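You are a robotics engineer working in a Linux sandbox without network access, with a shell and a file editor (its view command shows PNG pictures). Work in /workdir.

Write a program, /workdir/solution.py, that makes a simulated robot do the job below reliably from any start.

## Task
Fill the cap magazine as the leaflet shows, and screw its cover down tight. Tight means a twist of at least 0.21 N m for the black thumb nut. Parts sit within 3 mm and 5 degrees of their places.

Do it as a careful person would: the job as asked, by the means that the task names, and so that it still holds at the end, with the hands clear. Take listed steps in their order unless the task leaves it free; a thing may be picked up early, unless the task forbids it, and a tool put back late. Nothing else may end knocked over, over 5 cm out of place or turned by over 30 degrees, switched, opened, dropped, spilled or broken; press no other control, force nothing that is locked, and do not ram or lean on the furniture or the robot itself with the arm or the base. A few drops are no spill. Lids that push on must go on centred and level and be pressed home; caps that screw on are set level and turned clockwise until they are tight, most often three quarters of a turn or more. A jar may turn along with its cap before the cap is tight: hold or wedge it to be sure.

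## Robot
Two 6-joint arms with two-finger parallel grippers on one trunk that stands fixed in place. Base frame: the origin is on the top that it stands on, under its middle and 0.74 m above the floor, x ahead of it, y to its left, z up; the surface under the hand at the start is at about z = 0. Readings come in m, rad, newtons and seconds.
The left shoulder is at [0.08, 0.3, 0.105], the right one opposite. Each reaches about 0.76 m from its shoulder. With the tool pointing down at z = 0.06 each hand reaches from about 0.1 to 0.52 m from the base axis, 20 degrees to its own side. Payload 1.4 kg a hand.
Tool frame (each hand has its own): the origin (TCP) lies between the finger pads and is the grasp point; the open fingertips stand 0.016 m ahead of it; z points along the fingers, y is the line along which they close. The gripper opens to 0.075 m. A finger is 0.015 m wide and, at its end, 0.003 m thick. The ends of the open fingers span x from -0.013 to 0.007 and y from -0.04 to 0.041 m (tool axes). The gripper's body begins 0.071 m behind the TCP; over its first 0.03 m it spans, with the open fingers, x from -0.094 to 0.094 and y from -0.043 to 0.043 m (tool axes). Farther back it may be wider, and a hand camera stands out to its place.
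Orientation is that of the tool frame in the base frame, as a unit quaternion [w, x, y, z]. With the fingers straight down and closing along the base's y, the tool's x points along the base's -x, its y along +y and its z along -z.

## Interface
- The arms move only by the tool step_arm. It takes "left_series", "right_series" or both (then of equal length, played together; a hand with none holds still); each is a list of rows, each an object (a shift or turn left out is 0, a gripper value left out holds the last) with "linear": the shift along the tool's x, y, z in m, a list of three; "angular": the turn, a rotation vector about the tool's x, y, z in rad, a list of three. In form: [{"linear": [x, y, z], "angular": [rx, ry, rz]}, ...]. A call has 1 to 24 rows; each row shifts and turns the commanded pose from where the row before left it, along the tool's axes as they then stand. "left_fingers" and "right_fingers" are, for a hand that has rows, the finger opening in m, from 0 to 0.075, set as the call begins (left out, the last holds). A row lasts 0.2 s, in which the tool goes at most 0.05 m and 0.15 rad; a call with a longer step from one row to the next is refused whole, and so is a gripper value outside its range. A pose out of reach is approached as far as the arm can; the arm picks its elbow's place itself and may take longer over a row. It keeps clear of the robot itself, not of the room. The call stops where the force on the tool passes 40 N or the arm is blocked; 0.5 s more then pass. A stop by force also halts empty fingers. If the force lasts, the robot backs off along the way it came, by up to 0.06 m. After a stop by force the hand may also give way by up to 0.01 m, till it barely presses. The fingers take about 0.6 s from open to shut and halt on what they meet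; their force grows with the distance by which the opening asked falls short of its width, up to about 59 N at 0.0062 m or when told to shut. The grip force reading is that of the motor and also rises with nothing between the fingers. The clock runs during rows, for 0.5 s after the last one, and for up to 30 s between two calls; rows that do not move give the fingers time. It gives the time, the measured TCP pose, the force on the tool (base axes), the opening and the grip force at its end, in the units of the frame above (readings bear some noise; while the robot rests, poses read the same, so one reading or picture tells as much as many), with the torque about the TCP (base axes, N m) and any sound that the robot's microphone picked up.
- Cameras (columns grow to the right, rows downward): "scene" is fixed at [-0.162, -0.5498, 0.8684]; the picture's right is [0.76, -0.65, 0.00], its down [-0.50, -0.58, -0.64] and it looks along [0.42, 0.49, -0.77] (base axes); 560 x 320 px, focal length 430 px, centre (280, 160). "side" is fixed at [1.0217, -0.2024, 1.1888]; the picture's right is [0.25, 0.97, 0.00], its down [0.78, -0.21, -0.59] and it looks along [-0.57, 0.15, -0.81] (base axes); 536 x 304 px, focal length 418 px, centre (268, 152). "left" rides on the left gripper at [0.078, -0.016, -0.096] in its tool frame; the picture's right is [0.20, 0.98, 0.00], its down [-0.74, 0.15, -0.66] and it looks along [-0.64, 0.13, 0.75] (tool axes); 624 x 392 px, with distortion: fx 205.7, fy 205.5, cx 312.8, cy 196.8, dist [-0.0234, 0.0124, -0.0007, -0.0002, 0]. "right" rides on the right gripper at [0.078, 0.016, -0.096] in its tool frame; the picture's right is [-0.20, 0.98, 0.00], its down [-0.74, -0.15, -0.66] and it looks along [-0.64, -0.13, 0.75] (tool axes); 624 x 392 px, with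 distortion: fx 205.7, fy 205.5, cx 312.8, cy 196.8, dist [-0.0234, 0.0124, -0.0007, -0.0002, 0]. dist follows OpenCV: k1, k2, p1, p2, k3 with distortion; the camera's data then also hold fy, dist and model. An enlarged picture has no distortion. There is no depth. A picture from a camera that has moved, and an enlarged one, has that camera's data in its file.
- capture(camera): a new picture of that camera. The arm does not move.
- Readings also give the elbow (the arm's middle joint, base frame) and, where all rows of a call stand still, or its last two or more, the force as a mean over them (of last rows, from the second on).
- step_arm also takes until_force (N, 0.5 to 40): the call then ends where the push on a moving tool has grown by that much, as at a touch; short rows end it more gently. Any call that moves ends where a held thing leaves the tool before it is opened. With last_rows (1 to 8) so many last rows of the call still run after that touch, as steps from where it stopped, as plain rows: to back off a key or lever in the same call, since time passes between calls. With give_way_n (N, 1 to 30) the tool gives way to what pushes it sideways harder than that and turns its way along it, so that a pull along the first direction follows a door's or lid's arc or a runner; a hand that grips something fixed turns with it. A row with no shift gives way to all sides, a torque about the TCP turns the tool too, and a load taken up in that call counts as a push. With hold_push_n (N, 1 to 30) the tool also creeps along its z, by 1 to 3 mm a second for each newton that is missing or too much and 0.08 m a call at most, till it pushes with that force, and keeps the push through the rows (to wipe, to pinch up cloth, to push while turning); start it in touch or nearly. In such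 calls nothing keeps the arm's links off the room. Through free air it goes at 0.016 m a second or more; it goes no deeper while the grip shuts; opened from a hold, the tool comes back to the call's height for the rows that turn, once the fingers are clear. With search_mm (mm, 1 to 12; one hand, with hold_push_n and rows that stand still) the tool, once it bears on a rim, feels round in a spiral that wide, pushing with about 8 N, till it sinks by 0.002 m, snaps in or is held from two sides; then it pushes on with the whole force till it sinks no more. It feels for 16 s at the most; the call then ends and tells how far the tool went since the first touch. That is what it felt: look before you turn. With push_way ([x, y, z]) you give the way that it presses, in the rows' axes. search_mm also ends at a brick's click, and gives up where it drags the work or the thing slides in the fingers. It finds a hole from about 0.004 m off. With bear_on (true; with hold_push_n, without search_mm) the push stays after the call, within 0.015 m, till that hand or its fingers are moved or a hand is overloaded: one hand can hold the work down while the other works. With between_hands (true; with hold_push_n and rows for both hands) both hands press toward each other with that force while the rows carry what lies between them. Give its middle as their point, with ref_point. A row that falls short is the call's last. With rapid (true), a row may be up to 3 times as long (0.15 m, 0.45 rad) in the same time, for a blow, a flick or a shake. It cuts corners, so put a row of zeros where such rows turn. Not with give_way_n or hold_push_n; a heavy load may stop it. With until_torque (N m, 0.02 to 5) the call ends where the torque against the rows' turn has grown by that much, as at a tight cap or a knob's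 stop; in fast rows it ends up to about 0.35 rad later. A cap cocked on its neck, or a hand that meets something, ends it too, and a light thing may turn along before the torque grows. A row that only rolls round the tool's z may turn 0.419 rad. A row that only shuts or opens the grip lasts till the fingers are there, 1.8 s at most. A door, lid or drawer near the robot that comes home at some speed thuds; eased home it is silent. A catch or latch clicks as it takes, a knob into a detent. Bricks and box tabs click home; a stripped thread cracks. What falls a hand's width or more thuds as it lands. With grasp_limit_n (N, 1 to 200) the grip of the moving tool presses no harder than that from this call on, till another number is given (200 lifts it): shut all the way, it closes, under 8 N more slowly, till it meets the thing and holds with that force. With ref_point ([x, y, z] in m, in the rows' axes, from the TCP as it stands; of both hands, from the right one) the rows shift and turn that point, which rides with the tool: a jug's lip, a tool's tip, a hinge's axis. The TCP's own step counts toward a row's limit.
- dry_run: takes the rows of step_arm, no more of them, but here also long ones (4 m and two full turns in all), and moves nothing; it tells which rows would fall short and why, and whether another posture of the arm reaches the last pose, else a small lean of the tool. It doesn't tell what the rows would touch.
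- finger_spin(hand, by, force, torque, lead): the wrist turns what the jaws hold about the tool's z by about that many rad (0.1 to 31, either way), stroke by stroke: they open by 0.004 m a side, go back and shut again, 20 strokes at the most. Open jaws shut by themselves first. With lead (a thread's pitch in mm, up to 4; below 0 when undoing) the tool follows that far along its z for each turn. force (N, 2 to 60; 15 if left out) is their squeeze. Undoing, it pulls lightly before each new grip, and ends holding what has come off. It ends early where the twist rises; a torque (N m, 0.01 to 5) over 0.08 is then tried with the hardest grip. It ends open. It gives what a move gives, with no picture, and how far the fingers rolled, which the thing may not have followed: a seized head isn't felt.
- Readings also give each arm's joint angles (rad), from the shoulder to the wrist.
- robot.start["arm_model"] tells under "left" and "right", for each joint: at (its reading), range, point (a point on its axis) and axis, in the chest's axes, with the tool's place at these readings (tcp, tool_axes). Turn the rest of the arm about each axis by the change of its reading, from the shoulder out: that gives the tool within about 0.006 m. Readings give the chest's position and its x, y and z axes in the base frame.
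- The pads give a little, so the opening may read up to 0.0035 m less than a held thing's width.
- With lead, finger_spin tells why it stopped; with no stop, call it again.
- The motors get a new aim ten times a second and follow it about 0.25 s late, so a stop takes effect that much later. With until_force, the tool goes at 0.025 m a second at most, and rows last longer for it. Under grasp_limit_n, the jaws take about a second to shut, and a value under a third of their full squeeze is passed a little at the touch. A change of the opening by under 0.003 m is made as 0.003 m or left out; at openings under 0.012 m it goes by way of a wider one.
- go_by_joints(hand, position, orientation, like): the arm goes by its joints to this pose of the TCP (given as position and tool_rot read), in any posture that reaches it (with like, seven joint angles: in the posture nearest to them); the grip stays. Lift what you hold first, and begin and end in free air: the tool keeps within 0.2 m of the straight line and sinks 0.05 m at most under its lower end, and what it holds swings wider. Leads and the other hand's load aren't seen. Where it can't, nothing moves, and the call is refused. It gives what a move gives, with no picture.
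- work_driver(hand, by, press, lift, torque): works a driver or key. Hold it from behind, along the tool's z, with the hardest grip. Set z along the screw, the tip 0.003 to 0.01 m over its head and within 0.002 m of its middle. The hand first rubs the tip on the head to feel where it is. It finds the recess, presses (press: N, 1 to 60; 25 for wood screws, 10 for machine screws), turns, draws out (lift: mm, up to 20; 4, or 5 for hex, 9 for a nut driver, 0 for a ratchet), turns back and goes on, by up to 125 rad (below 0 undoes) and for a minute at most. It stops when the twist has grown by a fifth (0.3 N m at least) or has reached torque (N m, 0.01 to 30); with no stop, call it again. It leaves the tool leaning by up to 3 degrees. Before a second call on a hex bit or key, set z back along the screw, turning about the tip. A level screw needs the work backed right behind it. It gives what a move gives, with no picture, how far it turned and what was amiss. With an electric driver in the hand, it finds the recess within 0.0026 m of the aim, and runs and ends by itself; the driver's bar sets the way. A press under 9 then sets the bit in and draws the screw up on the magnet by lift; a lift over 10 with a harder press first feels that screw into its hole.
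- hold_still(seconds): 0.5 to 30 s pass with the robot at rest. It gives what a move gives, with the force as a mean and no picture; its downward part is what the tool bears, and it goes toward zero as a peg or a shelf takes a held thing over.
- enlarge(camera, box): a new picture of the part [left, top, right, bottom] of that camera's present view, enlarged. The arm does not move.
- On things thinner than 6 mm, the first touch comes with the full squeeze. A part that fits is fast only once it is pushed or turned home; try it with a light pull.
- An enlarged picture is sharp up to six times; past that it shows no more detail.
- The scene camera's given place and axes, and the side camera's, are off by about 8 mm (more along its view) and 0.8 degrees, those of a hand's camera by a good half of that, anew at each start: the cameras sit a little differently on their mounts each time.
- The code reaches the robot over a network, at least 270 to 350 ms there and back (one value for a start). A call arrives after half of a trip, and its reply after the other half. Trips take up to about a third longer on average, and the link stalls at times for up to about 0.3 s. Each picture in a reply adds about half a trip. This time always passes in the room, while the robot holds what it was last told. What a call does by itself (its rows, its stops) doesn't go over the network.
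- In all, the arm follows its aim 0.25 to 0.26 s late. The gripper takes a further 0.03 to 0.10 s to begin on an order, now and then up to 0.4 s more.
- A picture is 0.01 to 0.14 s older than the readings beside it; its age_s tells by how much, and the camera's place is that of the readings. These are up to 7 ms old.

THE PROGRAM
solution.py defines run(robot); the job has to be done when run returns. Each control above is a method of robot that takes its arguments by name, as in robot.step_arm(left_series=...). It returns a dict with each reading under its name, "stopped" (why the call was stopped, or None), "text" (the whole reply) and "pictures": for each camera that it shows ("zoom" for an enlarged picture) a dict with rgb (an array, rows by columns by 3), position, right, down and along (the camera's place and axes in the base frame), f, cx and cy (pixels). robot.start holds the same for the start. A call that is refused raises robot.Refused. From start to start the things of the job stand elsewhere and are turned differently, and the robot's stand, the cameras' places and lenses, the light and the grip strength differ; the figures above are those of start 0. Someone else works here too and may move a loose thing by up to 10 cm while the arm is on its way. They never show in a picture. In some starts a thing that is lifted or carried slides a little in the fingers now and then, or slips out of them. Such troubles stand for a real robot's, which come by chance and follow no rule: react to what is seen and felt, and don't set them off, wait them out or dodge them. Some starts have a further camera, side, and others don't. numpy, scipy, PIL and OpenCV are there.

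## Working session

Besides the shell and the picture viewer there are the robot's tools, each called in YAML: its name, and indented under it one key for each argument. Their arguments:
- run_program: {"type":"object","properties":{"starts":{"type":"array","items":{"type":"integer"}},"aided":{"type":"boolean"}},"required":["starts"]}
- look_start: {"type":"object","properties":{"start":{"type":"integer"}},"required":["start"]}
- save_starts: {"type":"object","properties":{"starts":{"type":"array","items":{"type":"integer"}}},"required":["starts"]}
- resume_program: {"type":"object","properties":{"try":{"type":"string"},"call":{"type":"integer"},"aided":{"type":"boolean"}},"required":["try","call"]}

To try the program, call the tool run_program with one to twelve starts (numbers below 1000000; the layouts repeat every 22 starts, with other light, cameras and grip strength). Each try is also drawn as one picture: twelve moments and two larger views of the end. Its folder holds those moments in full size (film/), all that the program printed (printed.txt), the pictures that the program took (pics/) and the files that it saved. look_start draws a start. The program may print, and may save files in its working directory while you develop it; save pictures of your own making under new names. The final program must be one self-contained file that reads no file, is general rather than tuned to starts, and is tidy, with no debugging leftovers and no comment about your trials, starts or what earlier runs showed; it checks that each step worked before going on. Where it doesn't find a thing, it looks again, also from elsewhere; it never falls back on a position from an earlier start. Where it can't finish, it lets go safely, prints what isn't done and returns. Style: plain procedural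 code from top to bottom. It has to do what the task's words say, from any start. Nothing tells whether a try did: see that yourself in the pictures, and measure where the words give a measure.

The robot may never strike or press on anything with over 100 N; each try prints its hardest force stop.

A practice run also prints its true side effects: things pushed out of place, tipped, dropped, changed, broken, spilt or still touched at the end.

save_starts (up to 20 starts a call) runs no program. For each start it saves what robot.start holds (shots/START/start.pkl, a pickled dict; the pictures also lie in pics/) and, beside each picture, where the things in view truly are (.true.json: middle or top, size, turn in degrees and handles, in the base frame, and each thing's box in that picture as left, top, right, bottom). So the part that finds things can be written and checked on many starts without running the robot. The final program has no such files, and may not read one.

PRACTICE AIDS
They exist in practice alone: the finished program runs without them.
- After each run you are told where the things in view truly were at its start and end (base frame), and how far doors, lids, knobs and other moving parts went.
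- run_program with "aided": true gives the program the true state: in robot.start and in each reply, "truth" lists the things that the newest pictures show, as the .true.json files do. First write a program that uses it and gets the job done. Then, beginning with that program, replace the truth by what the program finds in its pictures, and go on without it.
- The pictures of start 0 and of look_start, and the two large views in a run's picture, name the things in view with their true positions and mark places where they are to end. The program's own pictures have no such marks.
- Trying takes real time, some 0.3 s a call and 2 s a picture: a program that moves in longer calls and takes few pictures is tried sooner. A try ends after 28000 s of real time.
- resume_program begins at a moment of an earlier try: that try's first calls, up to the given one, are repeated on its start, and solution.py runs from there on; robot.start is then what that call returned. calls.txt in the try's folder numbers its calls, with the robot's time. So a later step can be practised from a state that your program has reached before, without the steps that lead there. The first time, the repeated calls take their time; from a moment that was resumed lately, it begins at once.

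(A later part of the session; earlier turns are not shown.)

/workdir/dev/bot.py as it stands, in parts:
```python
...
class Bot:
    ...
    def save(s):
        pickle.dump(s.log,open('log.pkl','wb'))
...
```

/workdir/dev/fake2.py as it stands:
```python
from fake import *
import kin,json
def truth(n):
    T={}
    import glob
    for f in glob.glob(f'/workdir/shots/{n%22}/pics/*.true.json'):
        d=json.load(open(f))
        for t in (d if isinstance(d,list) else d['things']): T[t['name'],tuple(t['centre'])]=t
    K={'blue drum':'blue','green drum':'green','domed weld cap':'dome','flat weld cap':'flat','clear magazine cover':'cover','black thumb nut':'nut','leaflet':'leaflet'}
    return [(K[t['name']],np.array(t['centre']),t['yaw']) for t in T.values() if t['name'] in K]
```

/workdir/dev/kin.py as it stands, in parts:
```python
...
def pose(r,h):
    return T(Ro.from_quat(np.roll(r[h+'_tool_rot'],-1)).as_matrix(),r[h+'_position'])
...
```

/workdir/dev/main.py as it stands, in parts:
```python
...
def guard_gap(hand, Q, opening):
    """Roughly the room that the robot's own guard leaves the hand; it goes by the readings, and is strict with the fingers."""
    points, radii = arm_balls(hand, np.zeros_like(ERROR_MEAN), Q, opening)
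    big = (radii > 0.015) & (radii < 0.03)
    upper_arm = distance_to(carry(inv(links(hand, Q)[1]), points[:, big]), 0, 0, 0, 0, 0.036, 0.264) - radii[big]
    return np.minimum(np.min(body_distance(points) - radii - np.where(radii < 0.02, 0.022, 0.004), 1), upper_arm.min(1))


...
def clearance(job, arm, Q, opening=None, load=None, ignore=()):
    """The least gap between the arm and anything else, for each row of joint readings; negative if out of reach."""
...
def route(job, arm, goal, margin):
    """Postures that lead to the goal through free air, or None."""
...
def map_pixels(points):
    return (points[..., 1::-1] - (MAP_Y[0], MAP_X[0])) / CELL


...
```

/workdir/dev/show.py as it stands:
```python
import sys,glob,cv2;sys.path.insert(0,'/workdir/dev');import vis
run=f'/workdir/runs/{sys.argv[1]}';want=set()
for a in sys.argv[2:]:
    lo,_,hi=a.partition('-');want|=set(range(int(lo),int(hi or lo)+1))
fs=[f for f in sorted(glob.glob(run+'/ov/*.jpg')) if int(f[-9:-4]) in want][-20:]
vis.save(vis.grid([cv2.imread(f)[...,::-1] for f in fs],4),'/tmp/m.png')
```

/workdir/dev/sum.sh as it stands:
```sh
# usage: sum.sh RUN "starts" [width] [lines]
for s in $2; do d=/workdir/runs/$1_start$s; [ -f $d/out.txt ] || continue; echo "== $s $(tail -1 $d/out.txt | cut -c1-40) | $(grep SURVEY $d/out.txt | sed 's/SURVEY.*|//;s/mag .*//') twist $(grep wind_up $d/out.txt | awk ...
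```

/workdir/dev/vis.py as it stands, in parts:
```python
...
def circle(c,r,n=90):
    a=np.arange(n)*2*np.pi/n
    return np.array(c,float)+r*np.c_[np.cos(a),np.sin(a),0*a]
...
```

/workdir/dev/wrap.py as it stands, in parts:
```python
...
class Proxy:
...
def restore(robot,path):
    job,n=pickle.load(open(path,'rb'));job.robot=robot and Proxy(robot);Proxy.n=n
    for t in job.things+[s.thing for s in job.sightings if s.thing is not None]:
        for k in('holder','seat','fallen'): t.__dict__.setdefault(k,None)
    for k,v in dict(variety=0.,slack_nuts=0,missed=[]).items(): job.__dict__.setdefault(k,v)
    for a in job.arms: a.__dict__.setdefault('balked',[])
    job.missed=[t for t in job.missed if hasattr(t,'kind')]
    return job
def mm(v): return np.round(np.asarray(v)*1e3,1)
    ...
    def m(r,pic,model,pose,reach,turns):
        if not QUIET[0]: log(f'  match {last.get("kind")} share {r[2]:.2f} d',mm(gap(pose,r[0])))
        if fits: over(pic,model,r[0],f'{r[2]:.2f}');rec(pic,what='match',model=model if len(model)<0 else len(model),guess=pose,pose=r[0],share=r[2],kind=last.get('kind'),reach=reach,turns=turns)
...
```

run_program:
  starts: [56,60,1030,1033,1036,1037,1041,1042,1043,1044]

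```text
start 56: the program ran to its end; ended at 1667 s after 1095 calls; force stops 0; side effects: none; picture: runs/032_start56/film.png
truly, at the start (base frame, m): blue drum middle [0.353, 0.371, 0.015], turned -70.0 degrees; domed weld cap middle [0.136, -0.115, 0.011], turned 97.0 degrees; domed weld cap middle [0.124, -0.054, 0.011], turned -5.0 degrees; domed weld cap middle [0.211, 0.179, 0.011], turned -170.0 degrees; domed weld cap middle [0.437, 0.098, 0.011], turned -155.0 degrees; green drum middle [0.01, -0.114, 0.015], turned 7.0 degrees; flat weld cap middle [0.177, -0.275, 0.011], turned 40.0 degrees; flat weld cap middle [0.263, -0.394, 0.011], turned -35.0 degrees; flat weld cap middle [0.438, -0.258, 0.011], turned 82.0 degrees; flat weld cap middle [0.484, -0.273, 0.011], turned 92.0 degrees; flat weld cap middle [0.207, -0.345, 0.011], turned -20.0 degrees; clear magazine cover middle [0.392, -0.05, 0.013], turned -100.0 degrees; black thumb nut middle [0.176, -0.415, 0.008], turned -167.0 degrees; black thumb nut middle [0.248, -0.264, 0.008], turned -95.0 degrees; leaflet middle [0.594, -0.003, 0.133], turned -86.0 degrees
truly, at the end (base frame, m): blue drum middle [0.25, 0.012, 0.045], turned -161.0 degrees; domed weld cap middle [0.238, 0.044, 0.046], turned -168.0 degrees; domed weld cap middle [0.277, 0.033, 0.046], turned 77.0 degrees; domed weld cap middle [0.216, 0.011, 0.046], turned 3.0 degrees; domed weld cap middle [0.239, -0.021, 0.046], turned 153.0 degrees; domed weld cap middle [0.278, -0.008, 0.046], turned -177.0 degrees; green drum middle [0.25, -0.112, 0.045], turned 126.0 degrees; flat weld cap middle [0.24, -0.144, 0.046], turned 141.0 degrees; flat weld cap middle [0.217, -0.111, 0.046], turned 14.0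 degrees; flat weld cap middle [0.278, -0.132, 0.046], turned 73.0 degrees; flat weld cap middle [0.241, -0.079, 0.046], turned 160.0 degrees; flat weld cap middle [0.278, -0.091, 0.046], turned 78.0 degrees; clear magazine cover middle [0.25, -0.049, 0.074], turned -90.0 degrees; black thumb nut middle [0.25, -0.112, 0.072], turned 31.0 degrees; black thumb nut middle [0.25, 0.012, 0.072], turned -109.0 degrees
truly, parts that move: gate bolt slides from 0 (shut) to 50 (open) mm: 0 at the start, 0 to 0 on the way, 0 at the end
The magazine is filled and its cover is screwed down tight.

start 60: the program ran to its end; ended at 1312 s after 905 calls; force stops 0; side effects: none; picture: runs/032_start60/film.png
truly, at the start (base frame, m): blue drum middle [0.234, 0.363, 0.015], turned -161.0 degrees; domed weld cap middle [0.589, 0.453, 0.011], turned 19.0 degrees; domed weld cap middle [0.33, 0.275, 0.011], turned -109.0 degrees; domed weld cap middle [0.504, 0.407, 0.011], turned -119.0 degrees; domed weld cap middle [0.131, 0.168, 0.011], turned -114.0 degrees; domed weld cap middle [0.182, 0.139, 0.011], turned -102.0 degrees; green drum middle [0.139, -0.056, 0.015], turned 143.0 degrees; flat weld cap middle [0.438, -0.04, 0.011], turned -156.0 degrees; flat weld cap middle [0.297, -0.272, 0.011], turned -126.0 degrees; flat weld cap middle [0.266, -0.225, 0.011], turned -24.0 degrees; flat weld cap middle [0.501, -0.079, 0.011], turned -40.0 degrees; flat weld cap middle [0.368, 0.09, 0.011], turned 84.0 degrees; clear magazine cover middle [0.448, 0.103, 0.013], turned -92.0 degrees; black thumb nut middle [0.524, -0.219, 0.008], turned 115.0 degrees; black thumb nut middle [0.28, -0.342, 0.008], turned 66.0 degrees; leaflet middle [0.647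, 0.11, 0.133], turned -85.0 degrees
truly, at the end (base frame, m): blue drum middle [0.3, 0.162, 0.045], turned 124.0 degrees; domed weld cap middle [0.29, 0.194, 0.046], turned -28.0 degrees; domed weld cap middle [0.327, 0.141, 0.046], turned -174.0 degrees; domed weld cap middle [0.266, 0.163, 0.046], turned -74.0 degrees; domed weld cap middle [0.328, 0.181, 0.046], turned -52.0 degrees; green drum middle [0.3, 0.038, 0.045], turned -162.0 degrees; flat weld cap middle [0.329, 0.018, 0.046], turned -126.0 degrees; flat weld cap middle [0.267, 0.038, 0.046], turned -104.0 degrees; flat weld cap middle [0.328, 0.058, 0.046], turned 4.0 degrees; flat weld cap middle [0.29, 0.006, 0.046], turned -25.0 degrees; flat weld cap middle [0.29, 0.07, 0.046], turned 94.0 degrees; clear magazine cover middle [0.3, 0.099, 0.074], turned -90.0 degrees; black thumb nut middle [0.3, 0.038, 0.072], turned -133.0 degrees; black thumb nut middle [0.3, 0.162, 0.072], turned -156.0 degrees
The magazine is filled and its cover is screwed down tight.

start 1030: the program ran to its end; ended at 807 s after 655 calls; force stops 0; side effects: none; picture: runs/032_start1030/film.png
truly, at the start (base frame, m): blue drum middle [0.227, -0.064, 0.015], turned -35.0 degrees; domed weld cap middle [0.176, -0.259, 0.011], turned -135.0 degrees; domed weld cap middle [0.532, 0.023, 0.011], turned -160.0 degrees; domed weld cap middle [0.284, 0.032, 0.011], turned 169.0 degrees; domed weld cap middle [0.229, 0.074, 0.011], turned 27.0 degrees; domed weld cap middle [0.473, -0.168, 0.011], turned -112.0 degrees; green drum middle [0.129, -0.543, 0.015], turned -112.0 degrees; flat weld cap middle [0.198, -0.375, 0.011], turned -107.0 degrees; flat weld cap middle [0.217, -0.317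, 0.011], turned -130.0 degrees; flat weld cap middle [0.48, -0.654, 0.011], turned -23.0 degrees; flat weld cap middle [0.068, -0.661, 0.011], turned -109.0 degrees; flat weld cap middle [0.229, -0.549, 0.011], turned -108.0 degrees; clear magazine cover middle [0.428, -0.321, 0.013], turned -95.0 degrees; black thumb nut middle [0.305, -0.723, 0.008], turned 173.0 degrees; black thumb nut middle [0.351, -0.653, 0.008], turned 148.0 degrees; leaflet middle [0.648, -0.326, 0.133], turned -93.0 degrees
truly, at the end (base frame, m): blue drum middle [0.3, -0.238, 0.045], turned -91.0 degrees; domed weld cap middle [0.29, -0.206, 0.046], turned 169.0 degrees; domed weld cap middle [0.329, -0.219, 0.046], turned 135.0 degrees; domed weld cap middle [0.328, -0.259, 0.046], turned -46.0 degrees; domed weld cap middle [0.267, -0.237, 0.046], turned -94.0 degrees; green drum middle [0.3, -0.362, 0.045], turned -90.0 degrees; flat weld cap middle [0.198, -0.375, 0.011], turned -107.0 degrees; flat weld cap middle [0.217, -0.317, 0.011], turned -130.0 degrees; flat weld cap middle [0.48, -0.654, 0.011], turned -23.0 degrees; flat weld cap middle [0.068, -0.661, 0.011], turned -109.0 degrees; flat weld cap middle [0.229, -0.549, 0.011], turned -108.0 degrees; clear magazine cover middle [0.428, -0.321, 0.013], turned -95.0 degrees; black thumb nut middle [0.305, -0.723, 0.008], turned 173.0 degrees; black thumb nut middle [0.351, -0.653, 0.008], turned 148.0 degrees
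Not done, still to be put in place: domed cap, flat cap, flat cap, flat cap, flat cap, flat cap, cover, thumb nut, thumb nut

start 1033: the program ran to its end; ended at 975 s after 803 calls; force stops 0; side effects: none; picture: runs/032_start1033/film.png
truly, at the start (base frame, m): blue drum middle [0.216, 0.351, 0.015], turned -29.0 degrees; domed weld cap middle [0.229, 0.225, 0.011], turned -68.0 degrees; domed weld cap middle [0.503, 0.163, 0.011], turned -116.0 degrees; domed weld cap middle [0.37, 0.399, 0.011], turned -77.0 degrees; domed weld cap middle [0.434, 0.141, 0.011], turned 89.0 degrees; domed weld cap middle [0.255, 0.17, 0.011], turned -138.0 degrees; green drum middle [0.179, -0.166, 0.015], turned -81.0 degrees; flat weld cap middle [0.168, 0.023, 0.011], turned -78.0 degrees; flat weld cap middle [0.366, -0.361, 0.011], turned -12.0 degrees; flat weld cap middle [0.326, -0.255, 0.011], turned 108.0 degrees; flat weld cap middle [0.237, -0.265, 0.011], turned 114.0 degrees; flat weld cap middle [0.145, -0.373, 0.011], turned 92.0 degrees; clear magazine cover middle [0.453, -0.018, 0.013], turned -93.0 degrees; black thumb nut middle [0.291, -0.311, 0.008], turned -108.0 degrees; black thumb nut middle [0.177, -0.282, 0.008], turned -116.0 degrees; leaflet middle [0.65, -0.019, 0.133], turned -93.0 degrees
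truly, at the end (base frame, m): blue drum middle [0.3, 0.062, 0.045], turned -162.0 degrees; domed weld cap middle [0.265, 0.061, 0.046], turned -129.0 degrees; domed weld cap middle [0.327, 0.042, 0.046], turned -141.0 degrees; domed weld cap middle [0.327, 0.081, 0.046], turned -104.0 degrees; domed weld cap middle [0.29, 0.094, 0.046], turned 53.0 degrees; domed weld cap middle [0.289, 0.03, 0.046], turned -168.0 degrees; green drum middle [0.3, -0.062, 0.045], turned -91.0 degrees; flat weld cap middle [0.327, -0.081, 0.046], turned -82.0 degrees; flat weld cap middle [0.327, -0.042, 0.046], turned 36.0 degrees; flat weld cap middle [0.29, -0.028, 0.046], turned 152.0 degrees; flat weld cap middle [0.266, -0.061, 0.046], turned 162.0 degrees; flat weld cap middle [0.289, -0.093, 0.046], turned 162.0 degrees; clear magazine cover middle [0.379, 0.055, 0.041], turned -84.0 degrees; black thumb nut middle [0.291, -0.311, 0.008], turned -108.0 degrees; black thumb nut middle [0.177, -0.282, 0.008], turned -116.0 degrees
Not done, still to be put in place: cover, thumb nut, thumb nut

start 1036: the program ran to its end; ended at 1429 s after 1024 calls; force stops 1, the hardest at 52 N; side effects: none; picture: runs/032_start1036/film.png
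truly, at the start (base frame, m): blue drum middle [0.249, -0.007, 0.015], turned 0.0 degrees; domed weld cap middle [0.268, -0.101, 0.011], turned 118.0 degrees; domed weld cap middle [0.198, -0.151, 0.011], turned -78.0 degrees; domed weld cap middle [0.446, -0.167, 0.011], turned 108.0 degrees; domed weld cap middle [0.507, -0.025, 0.011], turned -12.0 degrees; domed weld cap middle [0.515, 0.07, 0.011], turned -75.0 degrees; green drum middle [0.287, -0.524, 0.015], turned -34.0 degrees; flat weld cap middle [0.162, -0.686, 0.011], turned 129.0 degrees; flat weld cap middle [0.131, -0.351, 0.011], turned 7.0 degrees; flat weld cap middle [0.093, -0.599, 0.011], turned 60.0 degrees; flat weld cap middle [0.156, -0.249, 0.011], turned 97.0 degrees; flat weld cap middle [0.494, -0.512, 0.011], turned -42.0 degrees; clear magazine cover middle [0.452, -0.312, 0.013], turned -90.0 degrees; black thumb nut middle [0.471, -0.678, 0.008], turned -100.0 degrees; black thumb nut middle [0.066, -0.472, 0.008], turned -134.0 degrees
truly, at the end (base frame, m): blue drum middle [0.3, -0.238, 0.045], turned -19.0 degrees; domed weld cap middle [0.29, -0.271, 0.046], turned 93.0 degrees; domed weld cap middle [0.328, -0.219, 0.046], turned -31.0 degrees; domed weld cap middle [0.328, -0.259, 0.046], turned 95.0 degrees; domed weld cap middle [0.267, -0.238, 0.046], turned -28.0 degrees; domed weld cap middle [0.29, -0.206, 0.046], turned -109.0 degrees; green drum middle [0.3, -0.362, 0.045], turned -18.0 degrees; flat weld cap middle [0.328, -0.382, 0.046], turned 170.0 degrees; flat weld cap middle [0.29, -0.33, 0.046], turned -177.0 degrees; flat weld cap middle [0.29, -0.394, 0.046], turned 122.0 degrees; flat weld cap middle [0.328, -0.342, 0.046], turned -119.0 degrees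; flat weld cap middle [0.267, -0.362, 0.046], turned -36.0 degrees; clear magazine cover middle [0.3, -0.3, 0.074], turned -90.0 degrees; black thumb nut middle [0.3, -0.362, 0.072], turned -67.0 degrees; black thumb nut middle [0.3, -0.238, 0.072], turned 60.0 degrees
The magazine is filled and its cover is screwed down tight.

start 1037: the program ran to its end; ended at 1441 s after 1079 calls; force stops 0; side effects: none; picture: runs/032_start1037/film.png
truly, at the start (base frame, m): blue drum middle [0.238, -0.026, 0.015], turned -143.0 degrees; domed weld cap middle [0.559, 0.03, 0.011], turned -52.0 degrees; domed weld cap middle [0.494, -0.028, 0.011], turned -66.0 degrees; domed weld cap middle [0.495, -0.145, 0.011], turned 8.0 degrees; domed weld cap middle [0.434, 0.076, 0.011], turned -165.0 degrees; domed weld cap middle [0.11, -0.149, 0.011], turned -157.0 degrees; green drum middle [0.13, -0.44, 0.015], turned 29.0 degrees; flat weld cap middle [0.095, -0.679, 0.011], turned 47.0 degrees; flat weld cap middle [0.326, -0.603, 0.011], turned 111.0 degrees; flat weld cap middle [0.144, -0.631, 0.011], turned -28.0 degrees; flat weld cap middle [0.429, -0.676, 0.011], turned -86.0 degrees; flat weld cap middle [0.257, -0.601, 0.011], turned -117.0 degrees; clear magazine cover middle [0.428, -0.321, 0.013], turned -91.0 degrees; black thumb nut middle [0.283, -0.487, 0.008], turned -14.0 degrees; black thumb nut middle [0.261, -0.725, 0.008], turned -27.0 degrees; leaflet middle [0.641, -0.249, 0.133], turned -96.0 degrees
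truly, at the end (base frame, m): blue drum middle [0.3, -0.238, 0.045], turned -163.0 degrees; domed weld cap middle [0.29, -0.206, 0.046], turned -91.0 degrees; domed weld cap middle [0.265, -0.237, 0.046], turned -83.0 degrees; domed weld cap middle [0.327, -0.258, 0.046], turned -9.0 degrees; domed weld cap middle [0.328, -0.218, 0.046], turned 166.0 degrees; domed weld cap middle [0.289, -0.269, 0.046], turned -151.0 degrees; green drum middle [0.3, -0.362, 0.045], turned 127.0 degrees; flat weld cap middle [0.327, -0.341, 0.046], turned 133.0 degrees; flat weld cap middle [0.266, -0.362, 0.046], turned 138.0 degrees; flat weld cap middle [0.289, -0.329, 0.046], turned 88.0 degrees; flat weld cap middle [0.328, -0.381, 0.046], turned -59.0 degrees; flat weld cap middle [0.29, -0.394, 0.046], turned -18.0 degrees; clear magazine cover middle [0.3, -0.3, 0.074], turned -90.0 degrees; black thumb nut middle [0.25, -0.518, 0.008], turned -25.0 degrees; black thumb nut middle [0.3, -0.362, 0.072], turned 99.0 degrees
Not done, still to be put in place: thumb nut

start 1041: the program ran to its end; ended at 814 s after 687 calls; force stops 0; side effects: none; picture: runs/032_start1041/film.png
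truly, at the start (base frame, m): blue drum middle [0.217, 0.452, 0.015], turned 96.0 degrees; domed weld cap middle [0.526, 0.321, 0.011], turned 128.0 degrees; domed weld cap middle [0.457, 0.487, 0.011], turned 114.0 degrees; domed weld cap middle [0.322, 0.298, 0.011], turned 1.0 degrees; green drum middle [0.258, -0.134, 0.015], turned -97.0 degrees; flat weld cap middle [0.151, -0.183, 0.011], turned 101.0 degrees; flat weld cap middle [0.358, -0.257, 0.011], turned -34.0 degrees; flat weld cap middle [0.317, -0.333, 0.011], turned -112.0 degrees; flat weld cap middle [0.512, -0.051, 0.011], turned 167.0 degrees; flat weld cap middle [0.414, -0.049, 0.011], turned -124.0 degrees; clear magazine cover middle [0.449, 0.098, 0.013], turned -91.0 degrees; black thumb nut middle [0.139, 0.011, 0.008], turned -97.0 degrees; black thumb nut middle [0.152, -0.278, 0.008], turned -130.0 degrees; leaflet middle [0.648, 0.075, 0.133], turned -88.0 degrees
truly, at the end (base frame, m): blue drum middle [0.3, 0.162, 0.045], turned 54.0 degrees; domed weld cap middle [0.29, 0.13, 0.046], turned 131.0 degrees; domed weld cap middle [0.328, 0.142, 0.046], turned 92.0 degrees; domed weld cap middle [0.29, 0.194, 0.046], turned 58.0 degrees; domed weld cap middle [0.266, 0.162, 0.046], turned 100.0 degrees; domed weld cap middle [0.328, 0.182, 0.046], turned -15.0 degrees; green drum middle [0.3, 0.038, 0.045], turned -90.0 degrees; flat weld cap middle [0.327, 0.018, 0.046], turned 152.0 degrees; flat weld cap middle [0.327, 0.059, 0.046], turned -5.0 degrees; flat weld cap middle [0.288, 0.071, 0.046], turned -31.0 degrees; flat weld cap middle [0.289, 0.006, 0.046], turned -174.0 degrees; flat weld cap middle [0.266, 0.039, 0.046], turned -144.0 degrees; clear magazine cover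 middle [0.3, 0.1, 0.074], turned -90.0 degrees; black thumb nut middle [0.139, 0.011, 0.008], turned -97.0 degrees; black thumb nut middle [0.152, -0.278, 0.008], turned -130.0 degrees
Not done, still to be put in place: thumb nut, thumb nut

start 1042: the program ran to its end; ended at 1592 s after 1106 calls; force stops 0; side effects: none; picture: runs/032_start1042/film.png
truly, at the start (base frame, m): blue drum middle [0.587, 0.386, 0.015], turned 114.0 degrees; domed weld cap middle [0.237, 0.277, 0.011], turned -99.0 degrees; domed weld cap middle [0.491, 0.257, 0.011], turned 12.0 degrees; domed weld cap middle [0.132, 0.197, 0.011], turned 42.0 degrees; domed weld cap middle [0.335, 0.456, 0.011], turned -148.0 degrees; domed weld cap middle [0.442, 0.233, 0.011], turned -117.0 degrees; green drum middle [0.177, -0.09, 0.015], turned -124.0 degrees; flat weld cap middle [0.293, -0.257, 0.011], turned 170.0 degrees; flat weld cap middle [0.536, -0.2, 0.011], turned 150.0 degrees; flat weld cap middle [0.061, -0.095, 0.011], turned -90.0 degrees; flat weld cap middle [0.318, -0.121, 0.011], turned 107.0 degrees; flat weld cap middle [0.287, -0.217, 0.011], turned 41.0 degrees; clear magazine cover middle [0.473, 0.075, 0.013], turned -91.0 degrees; black thumb nut middle [0.2, 0.03, 0.008], turned 47.0 degrees; black thumb nut middle [0.506, -0.103, 0.008], turned -22.0 degrees; leaflet middle [0.647, 0.075, 0.133], turned -92.0 degrees
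truly, at the end (base frame, m): blue drum middle [0.3, 0.162, 0.045], turned 54.0 degrees; domed weld cap middle [0.29, 0.194, 0.046], turned -103.0 degrees; domed weld cap middle [0.328, 0.181, 0.046], turned 80.0 degrees; domed weld cap middle [0.266, 0.161, 0.046], turned 60.0 degrees; domed weld cap middle [0.328, 0.142, 0.046], turned 0.0 degrees; domed weld cap middle [0.289, 0.129, 0.046], turned 173.0 degrees; green drum middle [0.3, 0.038, 0.045], turned -90.0 degrees; flat weld cap middle [0.289, 0.07, 0.046], turned -127.0 degrees; flat weld cap middle [0.328, 0.057, 0.046], turned -11.0 degrees; flat weld cap middle [0.327, 0.017, 0.046], turned 18.0 degrees; flat weld cap middle [0.266, 0.038, 0.046], turned 66.0 degrees; clear magazine cover middle [0.3, 0.099, 0.074], turned -90.0 degrees; black thumb nut middle [0.3, 0.162, 0.072], turned -144.0 degrees; black thumb nut middle [0.3, 0.038, 0.072], turned 50.0 degrees; gate bolt middle [0.537, -0.548, 0.36], slid to 0.0 (shut 0.0, open 0.05)
truly, parts that move: gate bolt slides from 0 (shut) to 50 (open) mm: 0 at the start, 0 to 0 on the way, 0 at the end
The magazine is filled and its cover is screwed down tight.

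start 1043: the program ran to its end; ended at 1306 s after 885 calls; force stops 0; side effects: none; picture: runs/032_start1043/film.png
truly, at the start (base frame, m): blue drum middle [0.061, 0.126, 0.015], turned -174.0 degrees; domed weld cap middle [0.498, 0.263, 0.011], turned 30.0 degrees; domed weld cap middle [0.378, 0.377, 0.011], turned 60.0 degrees; domed weld cap middle [0.194, 0.144, 0.011], turned 59.0 degrees; domed weld cap middle [0.157, 0.12, 0.011], turned 66.0 degrees; domed weld cap middle [0.489, 0.173, 0.011], turned -177.0 degrees; green drum middle [0.334, -0.402, 0.015], turned 149.0 degrees; flat weld cap middle [0.169, 0.019, 0.011], turned -26.0 degrees; flat weld cap middle [0.19, -0.113, 0.011], turned -11.0 degrees; flat weld cap middle [0.511, -0.36, 0.011], turned 12.0 degrees; flat weld cap middle [0.265, -0.2, 0.011], turned -94.0 degrees; flat weld cap middle [0.175, -0.071, 0.011], turned 28.0 degrees; clear magazine cover middle [0.452, -0.028, 0.013], turned -96.0 degrees; black thumb nut middle [0.129, -0.16, 0.008], turned -170.0 degrees; black thumb nut middle [0.307, -0.192, 0.008], turned -9.0 degrees; leaflet middle [0.644, -0.026, 0.133], turned -90.0 degrees
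truly, at the end (base frame, m): blue drum middle [0.3, 0.062, 0.045], turned 126.0 degrees; domed weld cap middle [0.289, 0.094, 0.046], turned -29.0 degrees; domed weld cap middle [0.327, 0.042, 0.046], turned 12.0 degrees; domed weld cap middle [0.328, 0.081, 0.046], turned 110.0 degrees; domed weld cap middle [0.266, 0.062, 0.046], turned 129.0 degrees; domed weld cap middle [0.288, 0.03, 0.046], turned 135.0 degrees; green drum middle [0.3, -0.062, 0.045], turned -162.0 degrees; flat weld cap middle [0.265, -0.061, 0.046], turned -85.0 degrees; flat weld cap middle [0.327, -0.082, 0.046], turned -56.0 degrees; flat weld cap middle [0.289, -0.095, 0.046], turned 59.0 degrees; flat weld cap middle [0.327, -0.041, 0.046], turned -79.0 degrees; flat weld cap middle [0.289, -0.03, 0.046], turned 33.0 degrees; clear magazine cover middle [0.3, 0.001, 0.074], turned -90.0 degrees; black thumb nut middle [0.3, -0.062, 0.072], turned -45.0 degrees; black thumb nut middle [0.3, 0.062, 0.072], turned 84.0 degrees
The magazine is filled and its cover is screwed down tight.

start 1044: the program ran to its end; ended at 871 s after 702 calls; force stops 0; side effects: none; picture: runs/032_start1044/film.png
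truly, at the start (base frame, m): blue drum middle [0.012, 0.128, 0.015], turned -131.0 degrees; domed weld cap middle [0.53, 0.331, 0.011], turned 89.0 degrees; domed weld cap middle [0.454, 0.286, 0.011], turned -45.0 degrees; domed weld cap middle [0.54, 0.287, 0.011], turned 10.0 degrees; domed weld cap middle [0.426, 0.227, 0.011], turned -121.0 degrees; domed weld cap middle [0.144, 0.102, 0.011], turned 128.0 degrees; green drum middle [0.195, -0.217, 0.015], turned 168.0 degrees; flat weld cap middle [-0.001, -0.181, 0.011], turned -108.0 degrees; flat weld cap middle [0.101, -0.002, 0.011], turned 91.0 degrees; flat weld cap middle [0.276, -0.341, 0.011], turned 32.0 degrees; flat weld cap middle [0.21, -0.31, 0.011], turned -16.0 degrees; flat weld cap middle [0.45, -0.288, 0.011], turned -22.0 degrees; clear magazine cover middle [0.376, 0.058, 0.013], turned -91.0 degrees; black thumb nut middle [0.484, -0.243, 0.008], turned 168.0 degrees; black thumb nut middle [0.153, -0.097, 0.008], turned 86.0 degrees; leaflet middle [0.573, 0.026, 0.133], turned -93.0 degrees
truly, at the end (base frame, m): 
Not done, still to be put in place: thumb nut, thumb nut
```

```bash
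cd /workdir; bash dev/sum.sh 032 "56 60 1030 1033" 150 22
```

```text
== 56 [1093 1657] CHECKPOINT 15 1093 | [239 225]  {'cover': 1}  twist 0.35 0.375 
[748 978] RELAY nut [ 0.24 -0.267] None
[752 991] FIND AGAIN nut [ 0.24 -0.267 -0. ] lacking False [([ 0.294, -0.246])]
[752 991] TIPPING nut [ 0.294 -0.246 0.036] [ 0.016 1. -0.009] ('right', 4, (0.0), (0.08))
[754 1001] pick nut False open 45.4 right 0.08 95 [ 0.294 -0.246]
[757 1006] FIND AGAIN nut [ 0.296 -0.238 0.084] lacking False [([ 0.294, -0.245])]
[757 1006] TIPPING nut [ 0.294 -0.245 0.036] [ 0.012 0.999 -0.042] ('left', 52, (-0.34), (0.1))
[772 1039] pick nut False open 0.0 left 0.1 44 [ 0.294 -0.245]
[814 1096] FIND AGAIN nut [ 0.299 -0.224 0.07 ] lacking False [([ 0.241, -0.266])]
[814 1096] RELAY nut [ 0.241 -0.266] None
[822 1111] FIND AGAIN nut [ 0.241 -0.266 -0.002] lacking False [([ 0.365, -0.248])]
[822 1111] TIPPING nut [ 0.365 -0.248 0.026] [ 0.013 1. -0.011] ('right', 36, (-0.0), (0.1))
[824 1126] pick nut False open 44.7 right 0.1 55 [ 0.365 -0.248]
[827 1132] FIND AGAIN nut [ 0.366 -0.229 0.073] lacking False [([ 0.36 , -0.245])]
[827 1132] TIPPING nut [ 0.36 -0.245 0.04 ] [ 0.012 0.996 -0.089] ('right', 36, (-0.0), (0.07))
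[829 1142] pick nut False open 44.7 right 0.07 59 [ 0.36 -0.245]
[832 1148] FIND AGAIN nut [ 0.361 -0.225 0.084] lacking False [([ 0.358, -0.244])]
[832 1148] TIPPING nut [ 0.358 -0.244 0.042] [ 0.009 0.995 -0.096] ('left', 52, (0.0), (0.1))
[844 1177] pick nut False open 0.0 left 0.1 44 [ 0.358 -0.244]
[876 1220] FIND AGAIN nut [ 0.358 -0.223 0.08 ] lacking False [([ 0.215, -0.19 ])]
[876 1220] TIPPING nut [ 0.215 -0.19 0.063] [0.009 0.998 0.059] ('left', 28, (0.0), (0.05))
[880 1240] pick nut False open 45.4 left 0.05 59 [ 0.215 -0.19 ]
[915 1286] FIND AGAIN nut [ 0.212 -0.177 0.115] lacking False [([ 0.258, -0.057])]
== 60 [904 1307] CHECKPOINT 15 904 | [239 233]  {}  twist 0.345 0.4 
[346 386] pick dome False open 31.8 left 0.75 16 [0.493 0.418]
[349 389] FIND AGAIN dome [0.491 0.418 0.063] lacking False [([0.323, 0.282]), ([0.178, 0.141]), ([0.126, 0.169]), ([0.475, 0.483])]
[781 1040] RELAY nut [ 0.287 -0.34 ] (([ 0.29, -0.09]), (0.9848293606702393))
[805 1077] SET DOWN [ 0.29 -0.09] 0 True
[805 1077] FIND AGAIN nut [ 0.292 -0.09 0.047] lacking False [([ 0.292, -0.09 ])]
== 1030 [654 804] CHECKPOINT fail 654 | [244 211]  {'cover': 1}  twist 
[259 234] INJECT False blue [ 0.235 -0.067 0.033]
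[261 237] line_up None
[264 239] FIND AGAIN blue [ 0.234 -0.07 0.067] lacking False [([ 0.236, -0.067])]
[422 443] push_home False [ 1.7 1.4 9.8 4.4 -3.4 0.9] F [4.7, -1.8, 7.5]
[462 488] INJECT False dome [ 0.187 -0.257 0.036]
[464 491] line_up None
[467 493] FIND AGAIN dome [ 0.186 -0.256 0.06 ] lacking False [([0.287, 0.038]), ([ 0.188, -0.256])]
[476 508] INJECT False dome [ 0.254 -0.204 0.117]
[478 510] line_up None
[481 512] FIND AGAIN dome [ 0.25 -0.206 0.142] lacking False [([0.287, 0.038]), ([ 0.341, -0.028])]
[481 512] TIPPING dome [ 0.341 -0.028 0.008] [-0.376 -0.927 -0. ] ('right', 44, (-0.34), (0.17))
[503 556] SET DOWN [0.257 0.001] 6 True
[508 568] FIND AGAIN dome [0.25 0.008 0.062] lacking False [([0.287, 0.038]), ([0.257, 0.005])]
[555 634] INJECT False dome [ 0.31 -0.242 0.097]
[557 636] line_up None
[567 649] FIND AGAIN dome [ 0.307 -0.242 0.121] lacking False [([ 0.382, -0.279])]
[567 649] TIPPING dome [ 0.382 -0.279 0.008] [0.073 0.997 0. ] None
[573 659] FIND AGAIN dome [ 0.382 -0.279 0.008] lacking False [([ 0.382, -0.281])]
[573 659] TIPPING dome [ 0.382 -0.281 0.008] [ 0.094 0.996 -0. ] None
[654 804] FIND AGAIN dome [ 0.382 -0.281 0.008] lacking True []
[654 804] FIT dome False 6
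== 1033 [802 969] CHECKPOINT fail 802 | [253 223]  {}  twist 
[656 730] INJECT False cover [0.407 0.027 0.051]
[658 732] line_up None
[667 744] FIND AGAIN cover [0.405 0.024 0.08 ] lacking False [([0.412, 0.025])]
[682 773] INJECT False cover [0.358 0.068 0.11 ]
[684 776] line_up None
[802 969] FIND AGAIN cover [0.352 0.066 0.14 ] lacking True []
[802 969] FIT cover False 12
```

```bash
cd /workdir && for s in 1037 1041 1044; do echo == $s; grep -A400 "FIT cover" runs/032_start$s/out.txt | grep -E "SOUND|CRASH|Error|False|FAILED|RELAY|FIND|None|STOP|TIPPING|FELL|SET DOWN|fallen" | grep -vE "torque grew|follow False" | sed 's/np.float64//g;s/array//g;s/  */ /g' | cut -c1-150 | tail -14; done
```

```text
== 1037
[1071 1422] TIPPING nut [ 0.121 -0.834 0.026] [-0.999 0.019 0.04 ] ('right', 52, (0.34), (0.14))
[1074 1435] fallen nut guess [ 0.113 -0.834 0.027] -> None share 0.67
[1079 1441] fallen nut guess [ 0.113 -0.834 0.027] -> (([ 0.099, -0.845, 0.044]), 93) share 0.79
[1079 1441] pick nut False open 44.8 right 0.14 40 [ 0.099 -0.852]
[1079 1441] FIND AGAIN nut [ 0.102 -0.828 0.054] lacking False [([ 0.099, -0.852])]
[1079 1441] TIPPING nut [ 0.099 -0.852 0.044] [ 0.014 0.999 -0.045] ('right', 52, (0.0), (0.27))
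[1079 1441] travel FAILED right (([-1.463, 0.399, 1.688, 0.05 , -0.085, -0.025]), 0.045)
[1079 1441] pick nut False open 44.8 right 0.27 41 [ 0.099 -0.852]
[1079 1441] FIT nut False 14
[1079 1441] travel FAILED right (([-1.2 , -0.137, 1.813, 1.465, -0. , -0. ]),)
[1079 1441] travel FAILED right (([-0.8 , -0.137, 1.813, 1.465, -0. , -0. ]),)
[1079 1441] travel FAILED right (([-0.5 , -0.137, 1.813, 1.465, -0. , 0. ]),)
[1079 1441] travel FAILED right (([-0.25 , -0.137, 1.813, 1.465, -0. , 0. ]),)
[1079 1441] travel FAILED right (([ 0. , -0.137, 1.813, 1.465, -0. , 0. ]),)
== 1041
[681 786] pick nut False open 45.6 right 0.01 8 [ 0.165 -0.283]
[681 786] FIND AGAIN nut [ 0.184 -0.28 0.059] lacking False [([0.154, 0.008]), ([ 0.165, -0.283])]
[682 792] travel FAILED right (([ 0.018, -0.644, 2.524, 1.235, -0.08 , -0.863]), 0.045)
[682 792] pick nut False open 45.6 right 0.0 8 [ 0.165 -0.283]
[682 792] FIND AGAIN nut [ 0.178 -0.281 0.074] lacking False [([0.154, 0.008]), ([ 0.165, -0.283])]
[683 798] travel FAILED right (([ 0.269, -0.645, 2.524, 1.235, 0.131, 0.796]), 0.045)
[683 798] pick nut False open 45.6 right 0.0 8 [ 0.165 -0.283]
[683 798] FIND AGAIN nut [ 0.19 -0.271 0.077] lacking False [([0.154, 0.008]), ([ 0.165, -0.283])]
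[685 807] travel FAILED right (([-0.026, -0.671, 2.533, 1.337, -0.117, -1.521]), 0.045)
[685 807] pick nut False open 45.6 right 0.0 8 [ 0.165 -0.283]
[685 807] FIND AGAIN nut [ 0.191 -0.285 0.068] lacking False [([0.154, 0.008]), ([ 0.165, -0.283])]
[686 810] travel FAILED right (([ 0.058, -0.634, 2.521, 1.201, -0.046, -0.555]), 0.045)
[686 810] pick nut False open 45.6 right 0.0 8 [ 0.165 -0.283]
[686 810] FIT nut False 13
== 1044
[701 837] pick nut False open 0.0 right 0.01 136 [ 0.477 -0.255]
[701 837] FIND AGAIN nut [ 0.327 -0.247 0.15 ] lacking False [([ 0.149, -0.101]), ([ 0.477, -0.255])]
[701 837] TIPPING nut [ 0.477 -0.255 0.015] [ 0. -0. -1.] ('right', 44, (-0.0), (0.01))
[701 837] travel FAILED right (([-0.111, 0.422, 1.666, 0.795, 0.781, 1.201]), 0.045)
[701 837] pick nut False open 0.0 right 0.01 136 [ 0.477 -0.255]
[701 837] FIND AGAIN nut [ 0.327 -0.247 0.15 ] lacking False [([ 0.149, -0.101]), ([ 0.477, -0.255])]
[701 837] TIPPING nut [ 0.477 -0.255 0.015] [ 0. -0. -1.] ('right', 36, (-0.0), (0.01))
[701 837] travel FAILED right (([ 0.198, 0.23 , 1.92 , 0.397, -0.274, -0.504]), 0.045)
[701 837] pick nut False open 0.0 right 0.01 144 [ 0.477 -0.255]
[701 837] FIND AGAIN nut [ 0.327 -0.247 0.15 ] lacking False [([ 0.149, -0.101]), ([ 0.477, -0.255])]
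[701 837] TIPPING nut [ 0.477 -0.255 0.015] [ 0. -0. -1.] ('right', 36, (0.0), (0.01))
[701 837] travel FAILED right (([-0.21 , 0.87 , 1.099, 1.406, 0.613, -1.153]), 0.045)
[701 837] pick nut False open 0.0 right 0.01 144 [ 0.477 -0.255]
[701 837] FIT nut False 13
```

```bash
cd /workdir && for s in 1041 1044 1037; do echo == $s; grep -A400 "FIT cover" runs/032_start$s/out.txt | grep -E "SOUND|CRASH|Error|False|FAILED|RELAY|FIND|STOP|TIPPING|FELL|SET DOWN|REACH|pick" | grep -vE "torque grew|follow False" | sed 's/np.float64//g;s/array//g;s/  */ /g;s/out of reach, approached as far as the arm can//' | cut -c1-170 | head -13; done
```

```text
== 1041
[666 737] REACH right hand  row 6 (row 6: the arm would meet the robot's body; short by 0.004 m and 0.017 rad)
[666 737] travel FAILED right (([ 0.058, -0.634, 2.521, 1.201, -0.046, -0.555]), 0.045)
[666 737] pick nut False open 45.6 right 0.05 8 [ 0.165 -0.283]
[666 737] FIND AGAIN nut [ 0.17 -0.282 0.056] lacking False [([0.154, 0.008]), ([ 0.165, -0.283])]
[667 738] REACH right hand  row 1 (row 1: the arm would meet the robot's body; short by 0.008 m and 0.017 rad)
[667 738] travel FAILED right (([ 0.058, -0.634, 2.521, 1.201, -0.046, -0.555]), 0.045)
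[667 738] pick nut False open 45.6 right 0.03 8 [ 0.165 -0.283]
[667 738] FIND AGAIN nut [ 0.17 -0.282 0.056] lacking False [([0.154, 0.008]), ([ 0.165, -0.283])]
[668 745] REACH right hand  row 24 (row 24: the arm would meet the robot's body; short by 0.005 m and 0.017 rad)
[668 745] travel FAILED right (([ 0.269, -0.645, 2.524, 1.235, 0.131, 0.796]), 0.045)
[668 745] pick nut False open 45.6 right 0.02 8 [ 0.165 -0.283]
[668 745] FIND AGAIN nut [ 0.186 -0.28 0.067] lacking False [([0.154, 0.008]), ([ 0.165, -0.283])]
[670 752] REACH right hand  row 1 (row 1: the arm would meet the robot's body; short by 0.004 m and 0.052 rad)
== 1044
[695 825] pick nut True open 28.6 right 0.79 8 [ 0.478 -0.253]
[696 832] INJECT False nut [ 0.41 -0.224 0.052]
[701 837] FIND AGAIN nut [ 0.41 -0.221 0.072] lacking False [([ 0.149, -0.101]), ([ 0.477, -0.255])]
[701 837] TIPPING nut [ 0.477 -0.255 0.015] [ 0. -0. -1.] ('right', 44, (-0.0), (0.02))
[701 837] travel FAILED right (([-0.005, 0.146, 2.093, 0.168, 0.397, 0.352]), 0.045)
[701 837] pick nut False open 0.0 right 0.02 136 [ 0.477 -0.255]
[701 837] FIND AGAIN nut [ 0.327 -0.247 0.15 ] lacking False [([ 0.149, -0.101]), ([ 0.477, -0.255])]
[701 837] TIPPING nut [ 0.477 -0.255 0.015] [ 0. -0. -1.] ('right', 44, (-0.0), (0.02))
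[701 837] travel FAILED right (([-0.111, 0.422, 1.666, 0.795, 0.781, 1.201]), 0.045)
[701 837] pick nut False open 0.0 right 0.02 136 [ 0.477 -0.255]
[701 837] FIND AGAIN nut [ 0.327 -0.247 0.15 ] lacking False [([ 0.149, -0.101]), ([ 0.477, -0.255])]
[701 837] TIPPING nut [ 0.477 -0.255 0.015] [ 0. -0. -1.] ('right', 44, (-0.0), (0.02))
[701 837] travel FAILED right (([-0.075, 0.253, 1.929, 0.409, 0.639, 0.741]), 0.045)
== 1037
[676 790] pick nut True open 28.4 right 0.71 8 [ 0.235 -0.732]
[797 1051] RELAY nut [ 0.261 -0.494] (([ 0.17, -0.42]), (0.05196508879350325))
[807 1076] pick nut True open 28.4 right 0.05 29 [ 0.261 -0.493]
[808 1078] INJECT False nut [ 0.242 -0.492 0.029]
[810 1081] SET DOWN [ 0.17 -0.42] 0 False
[813 1084] FIND AGAIN nut [ 0.249 -0.494 0.052] lacking False [([ 0.228, -0.523])]
[813 1084] TIPPING nut [ 0.228 -0.523 0.014] [ 0.009 -0.005 -1. ] None
[816 1087] FIND AGAIN nut [ 0.228 -0.523 0.014] lacking False [([ 0.228, -0.523])]
[816 1087] TIPPING nut [ 0.228 -0.523 0.014] [-0.005 0.002 -1. ] None
[881 1166] FIND AGAIN nut [ 0.228 -0.523 0.014] lacking False [([ 0.225, -0.421])]
[881 1166] TIPPING nut [ 0.225 -0.421 0.056] [-0.017 -0.969 0.246] ('right', 20, (0.0), (0.12))
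[883 1174] pick nut False open 44.6 right 0.12 56 [ 0.225 -0.421]
[910 1200] FIND AGAIN nut [ 0.222 -0.434 0.108] lacking False [([ 0.13 , -0.843])]
```

```bash
cd /workdir && python3 dev/show.py 032_start56 $(grep "fallen nut" runs/032_start56/out.txt | grep -v None | sed 's/\[\([0-9]*\) .*/\1/' | head -12) && cp /tmp/m.png /tmp/m1.png && python3 dev/show.py 032_start1037 $(grep "fallen nut" runs/032_start1037/out.txt | grep -v None | sed 's/\[\([0-9]*\) .*/\1/' | head -8) && python3 -c "
import cv2,numpy as np
a,b=cv2.imread('/tmp/m1.png'),cv2.imread('/tmp/m.png');w=min(a.shape[1],b.shape[1]);cv2.imwrite('/tmp/m.png',cv2.resize(np.vstack([a[:,:w],b[:,:w]]),None,fx=.8,fy=.8))"
```

```text
(no output)
```

View /tmp/m.png

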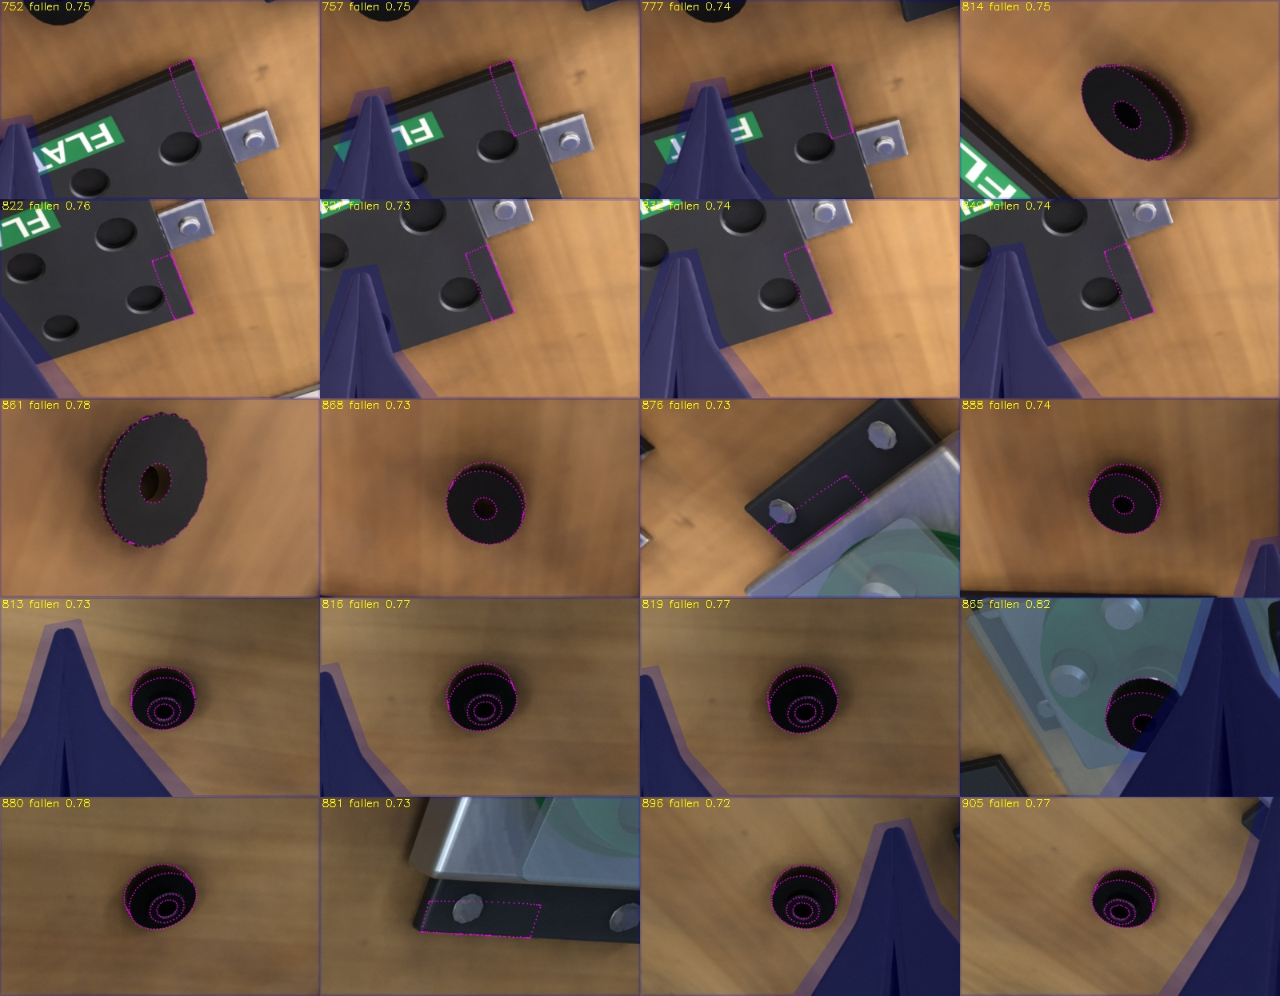

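```bash
cd /workdir && grep -E "FIND|RELAY|pick|SET|TIPP" runs/032_start56/out.txt | tail -8 | sed 's/np.float64//g;s/array//g;s/  */ /g' | cut -c1-150; cat > /tmp/r.py <<'EOF'
import sys,glob;sys.path.insert(0,'/workdir/dev')
from wrap import *
for run,goal in (('032_start1044',[-0.111, 0.422, 1.666, 0.795, 0.781, 1.201]),('032_start1037',[-0.8 , -0.137, 1.813, 1.465, 0,0])):
    job=restore(None,f'/workdir/runs/{run}/ck_fail.pkl');arm=job.arms[1];goal=np.array(goal)
    print(run,arm.q,arm.load,arm.opening,job.edges,clearance(job,arm,np.array([arm.q,goal])),guard_gap('right',np.array([arm.q,goal]),0.))
    print([(t.kind,t.pose[:3,3]) for t in job.things if t.loose])
    Q=np.linspace(arm.q,goal,12);print(mm(clearance(job,arm,Q)))
    print(route(job,arm,goal,.015))
job=restore(None,'/workdir/runs/032_start56/ck_13.pkl')
print([(t.kind,t.pose[:2,3]) for t in job.things if t.loose])
im=np.dstack([np.clip(job.clutter*8000,0,255).astype(np.uint8)]*3)
for t in job.things: cv2.circle(im,tuple(int(v) for v in map_pixels(t.pose[:3,3])),3,(255,0,0),-1)
vis.save(cv2.resize(im[::-1,::-1][80:,250:750],None,fx=2,fy=2),'/tmp/m.png')
EOF
OMP_NUM_THREADS=1 timeout 550 python3 /tmp/r.py
```

```text
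[955 1351] TIPPING nut [ 0.214 -0.191 0.064] [0.008 0.998 0.069] ('left', 36, (-0.0), (0.06))
[959 1373] pick nut False open 45.4 left 0.06 50 [ 0.237 -0.265]
[959 1373] FIND AGAIN nut [ 0.213 -0.171 0.112] lacking False [([ 0.237, -0.265])]
[959 1373] RELAY nut [ 0.237 -0.265] (([ 0.23, -0.45]), (0.03821041498669832))
[973 1408] pick nut True open 28.7 right 0.04 29 [ 0.239 -0.266]
[982 1424] SET DOWN [ 0.23 -0.45] 0 True
[982 1424] FIND AGAIN nut [ 0.226 -0.453 0.051] lacking False [([ 0.232, -0.451])]
[997 1444] pick nut True open 28.7 right 0.73 8 [ 0.233 -0.449]
032_start1044 [ 0.175  0.19   1.52   1.426 -0.005 -0.346] None 0.0 [np.float64(-0.49999999999999956), np.float64(0.7300000000000015)] [ 0.086 -0.004] [0.083 0.082]
[('cover', array([ 0.255,  0.182, -0.   ])), ('nut', array([ 0.149, -0.101, -0.   ])), ('nut', array([ 0.477, -0.255,  0.015]))]
[86.2 85.9 85.6 85.4 81.5 71.4 57.7 41.5 25.5  9.8 -3.  -3.5]
None
032_start1037 [-1.784  0.88   1.201  0.791  0.899 -1.758] None 0.0448 [np.float64(-0.8499999999999999), np.float64(0.3820000000000012)] [-0.004  0.06 ] [0.092 0.053]
[('cover', array([ 0.276, -0.436, -0.   ])), ('nut', array([ 0.099, -0.852,  0.044]))]
[-3.5 12.4 43.5 70.1 85.5 85.3 84.7 84.9 85.9 84.  76.3 60.4]
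None
[('cover', array([ 0.246, -0.187])), ('nut', array([ 0.24 , -0.267])), ('nut', array([ 0.166, -0.418]))]
```

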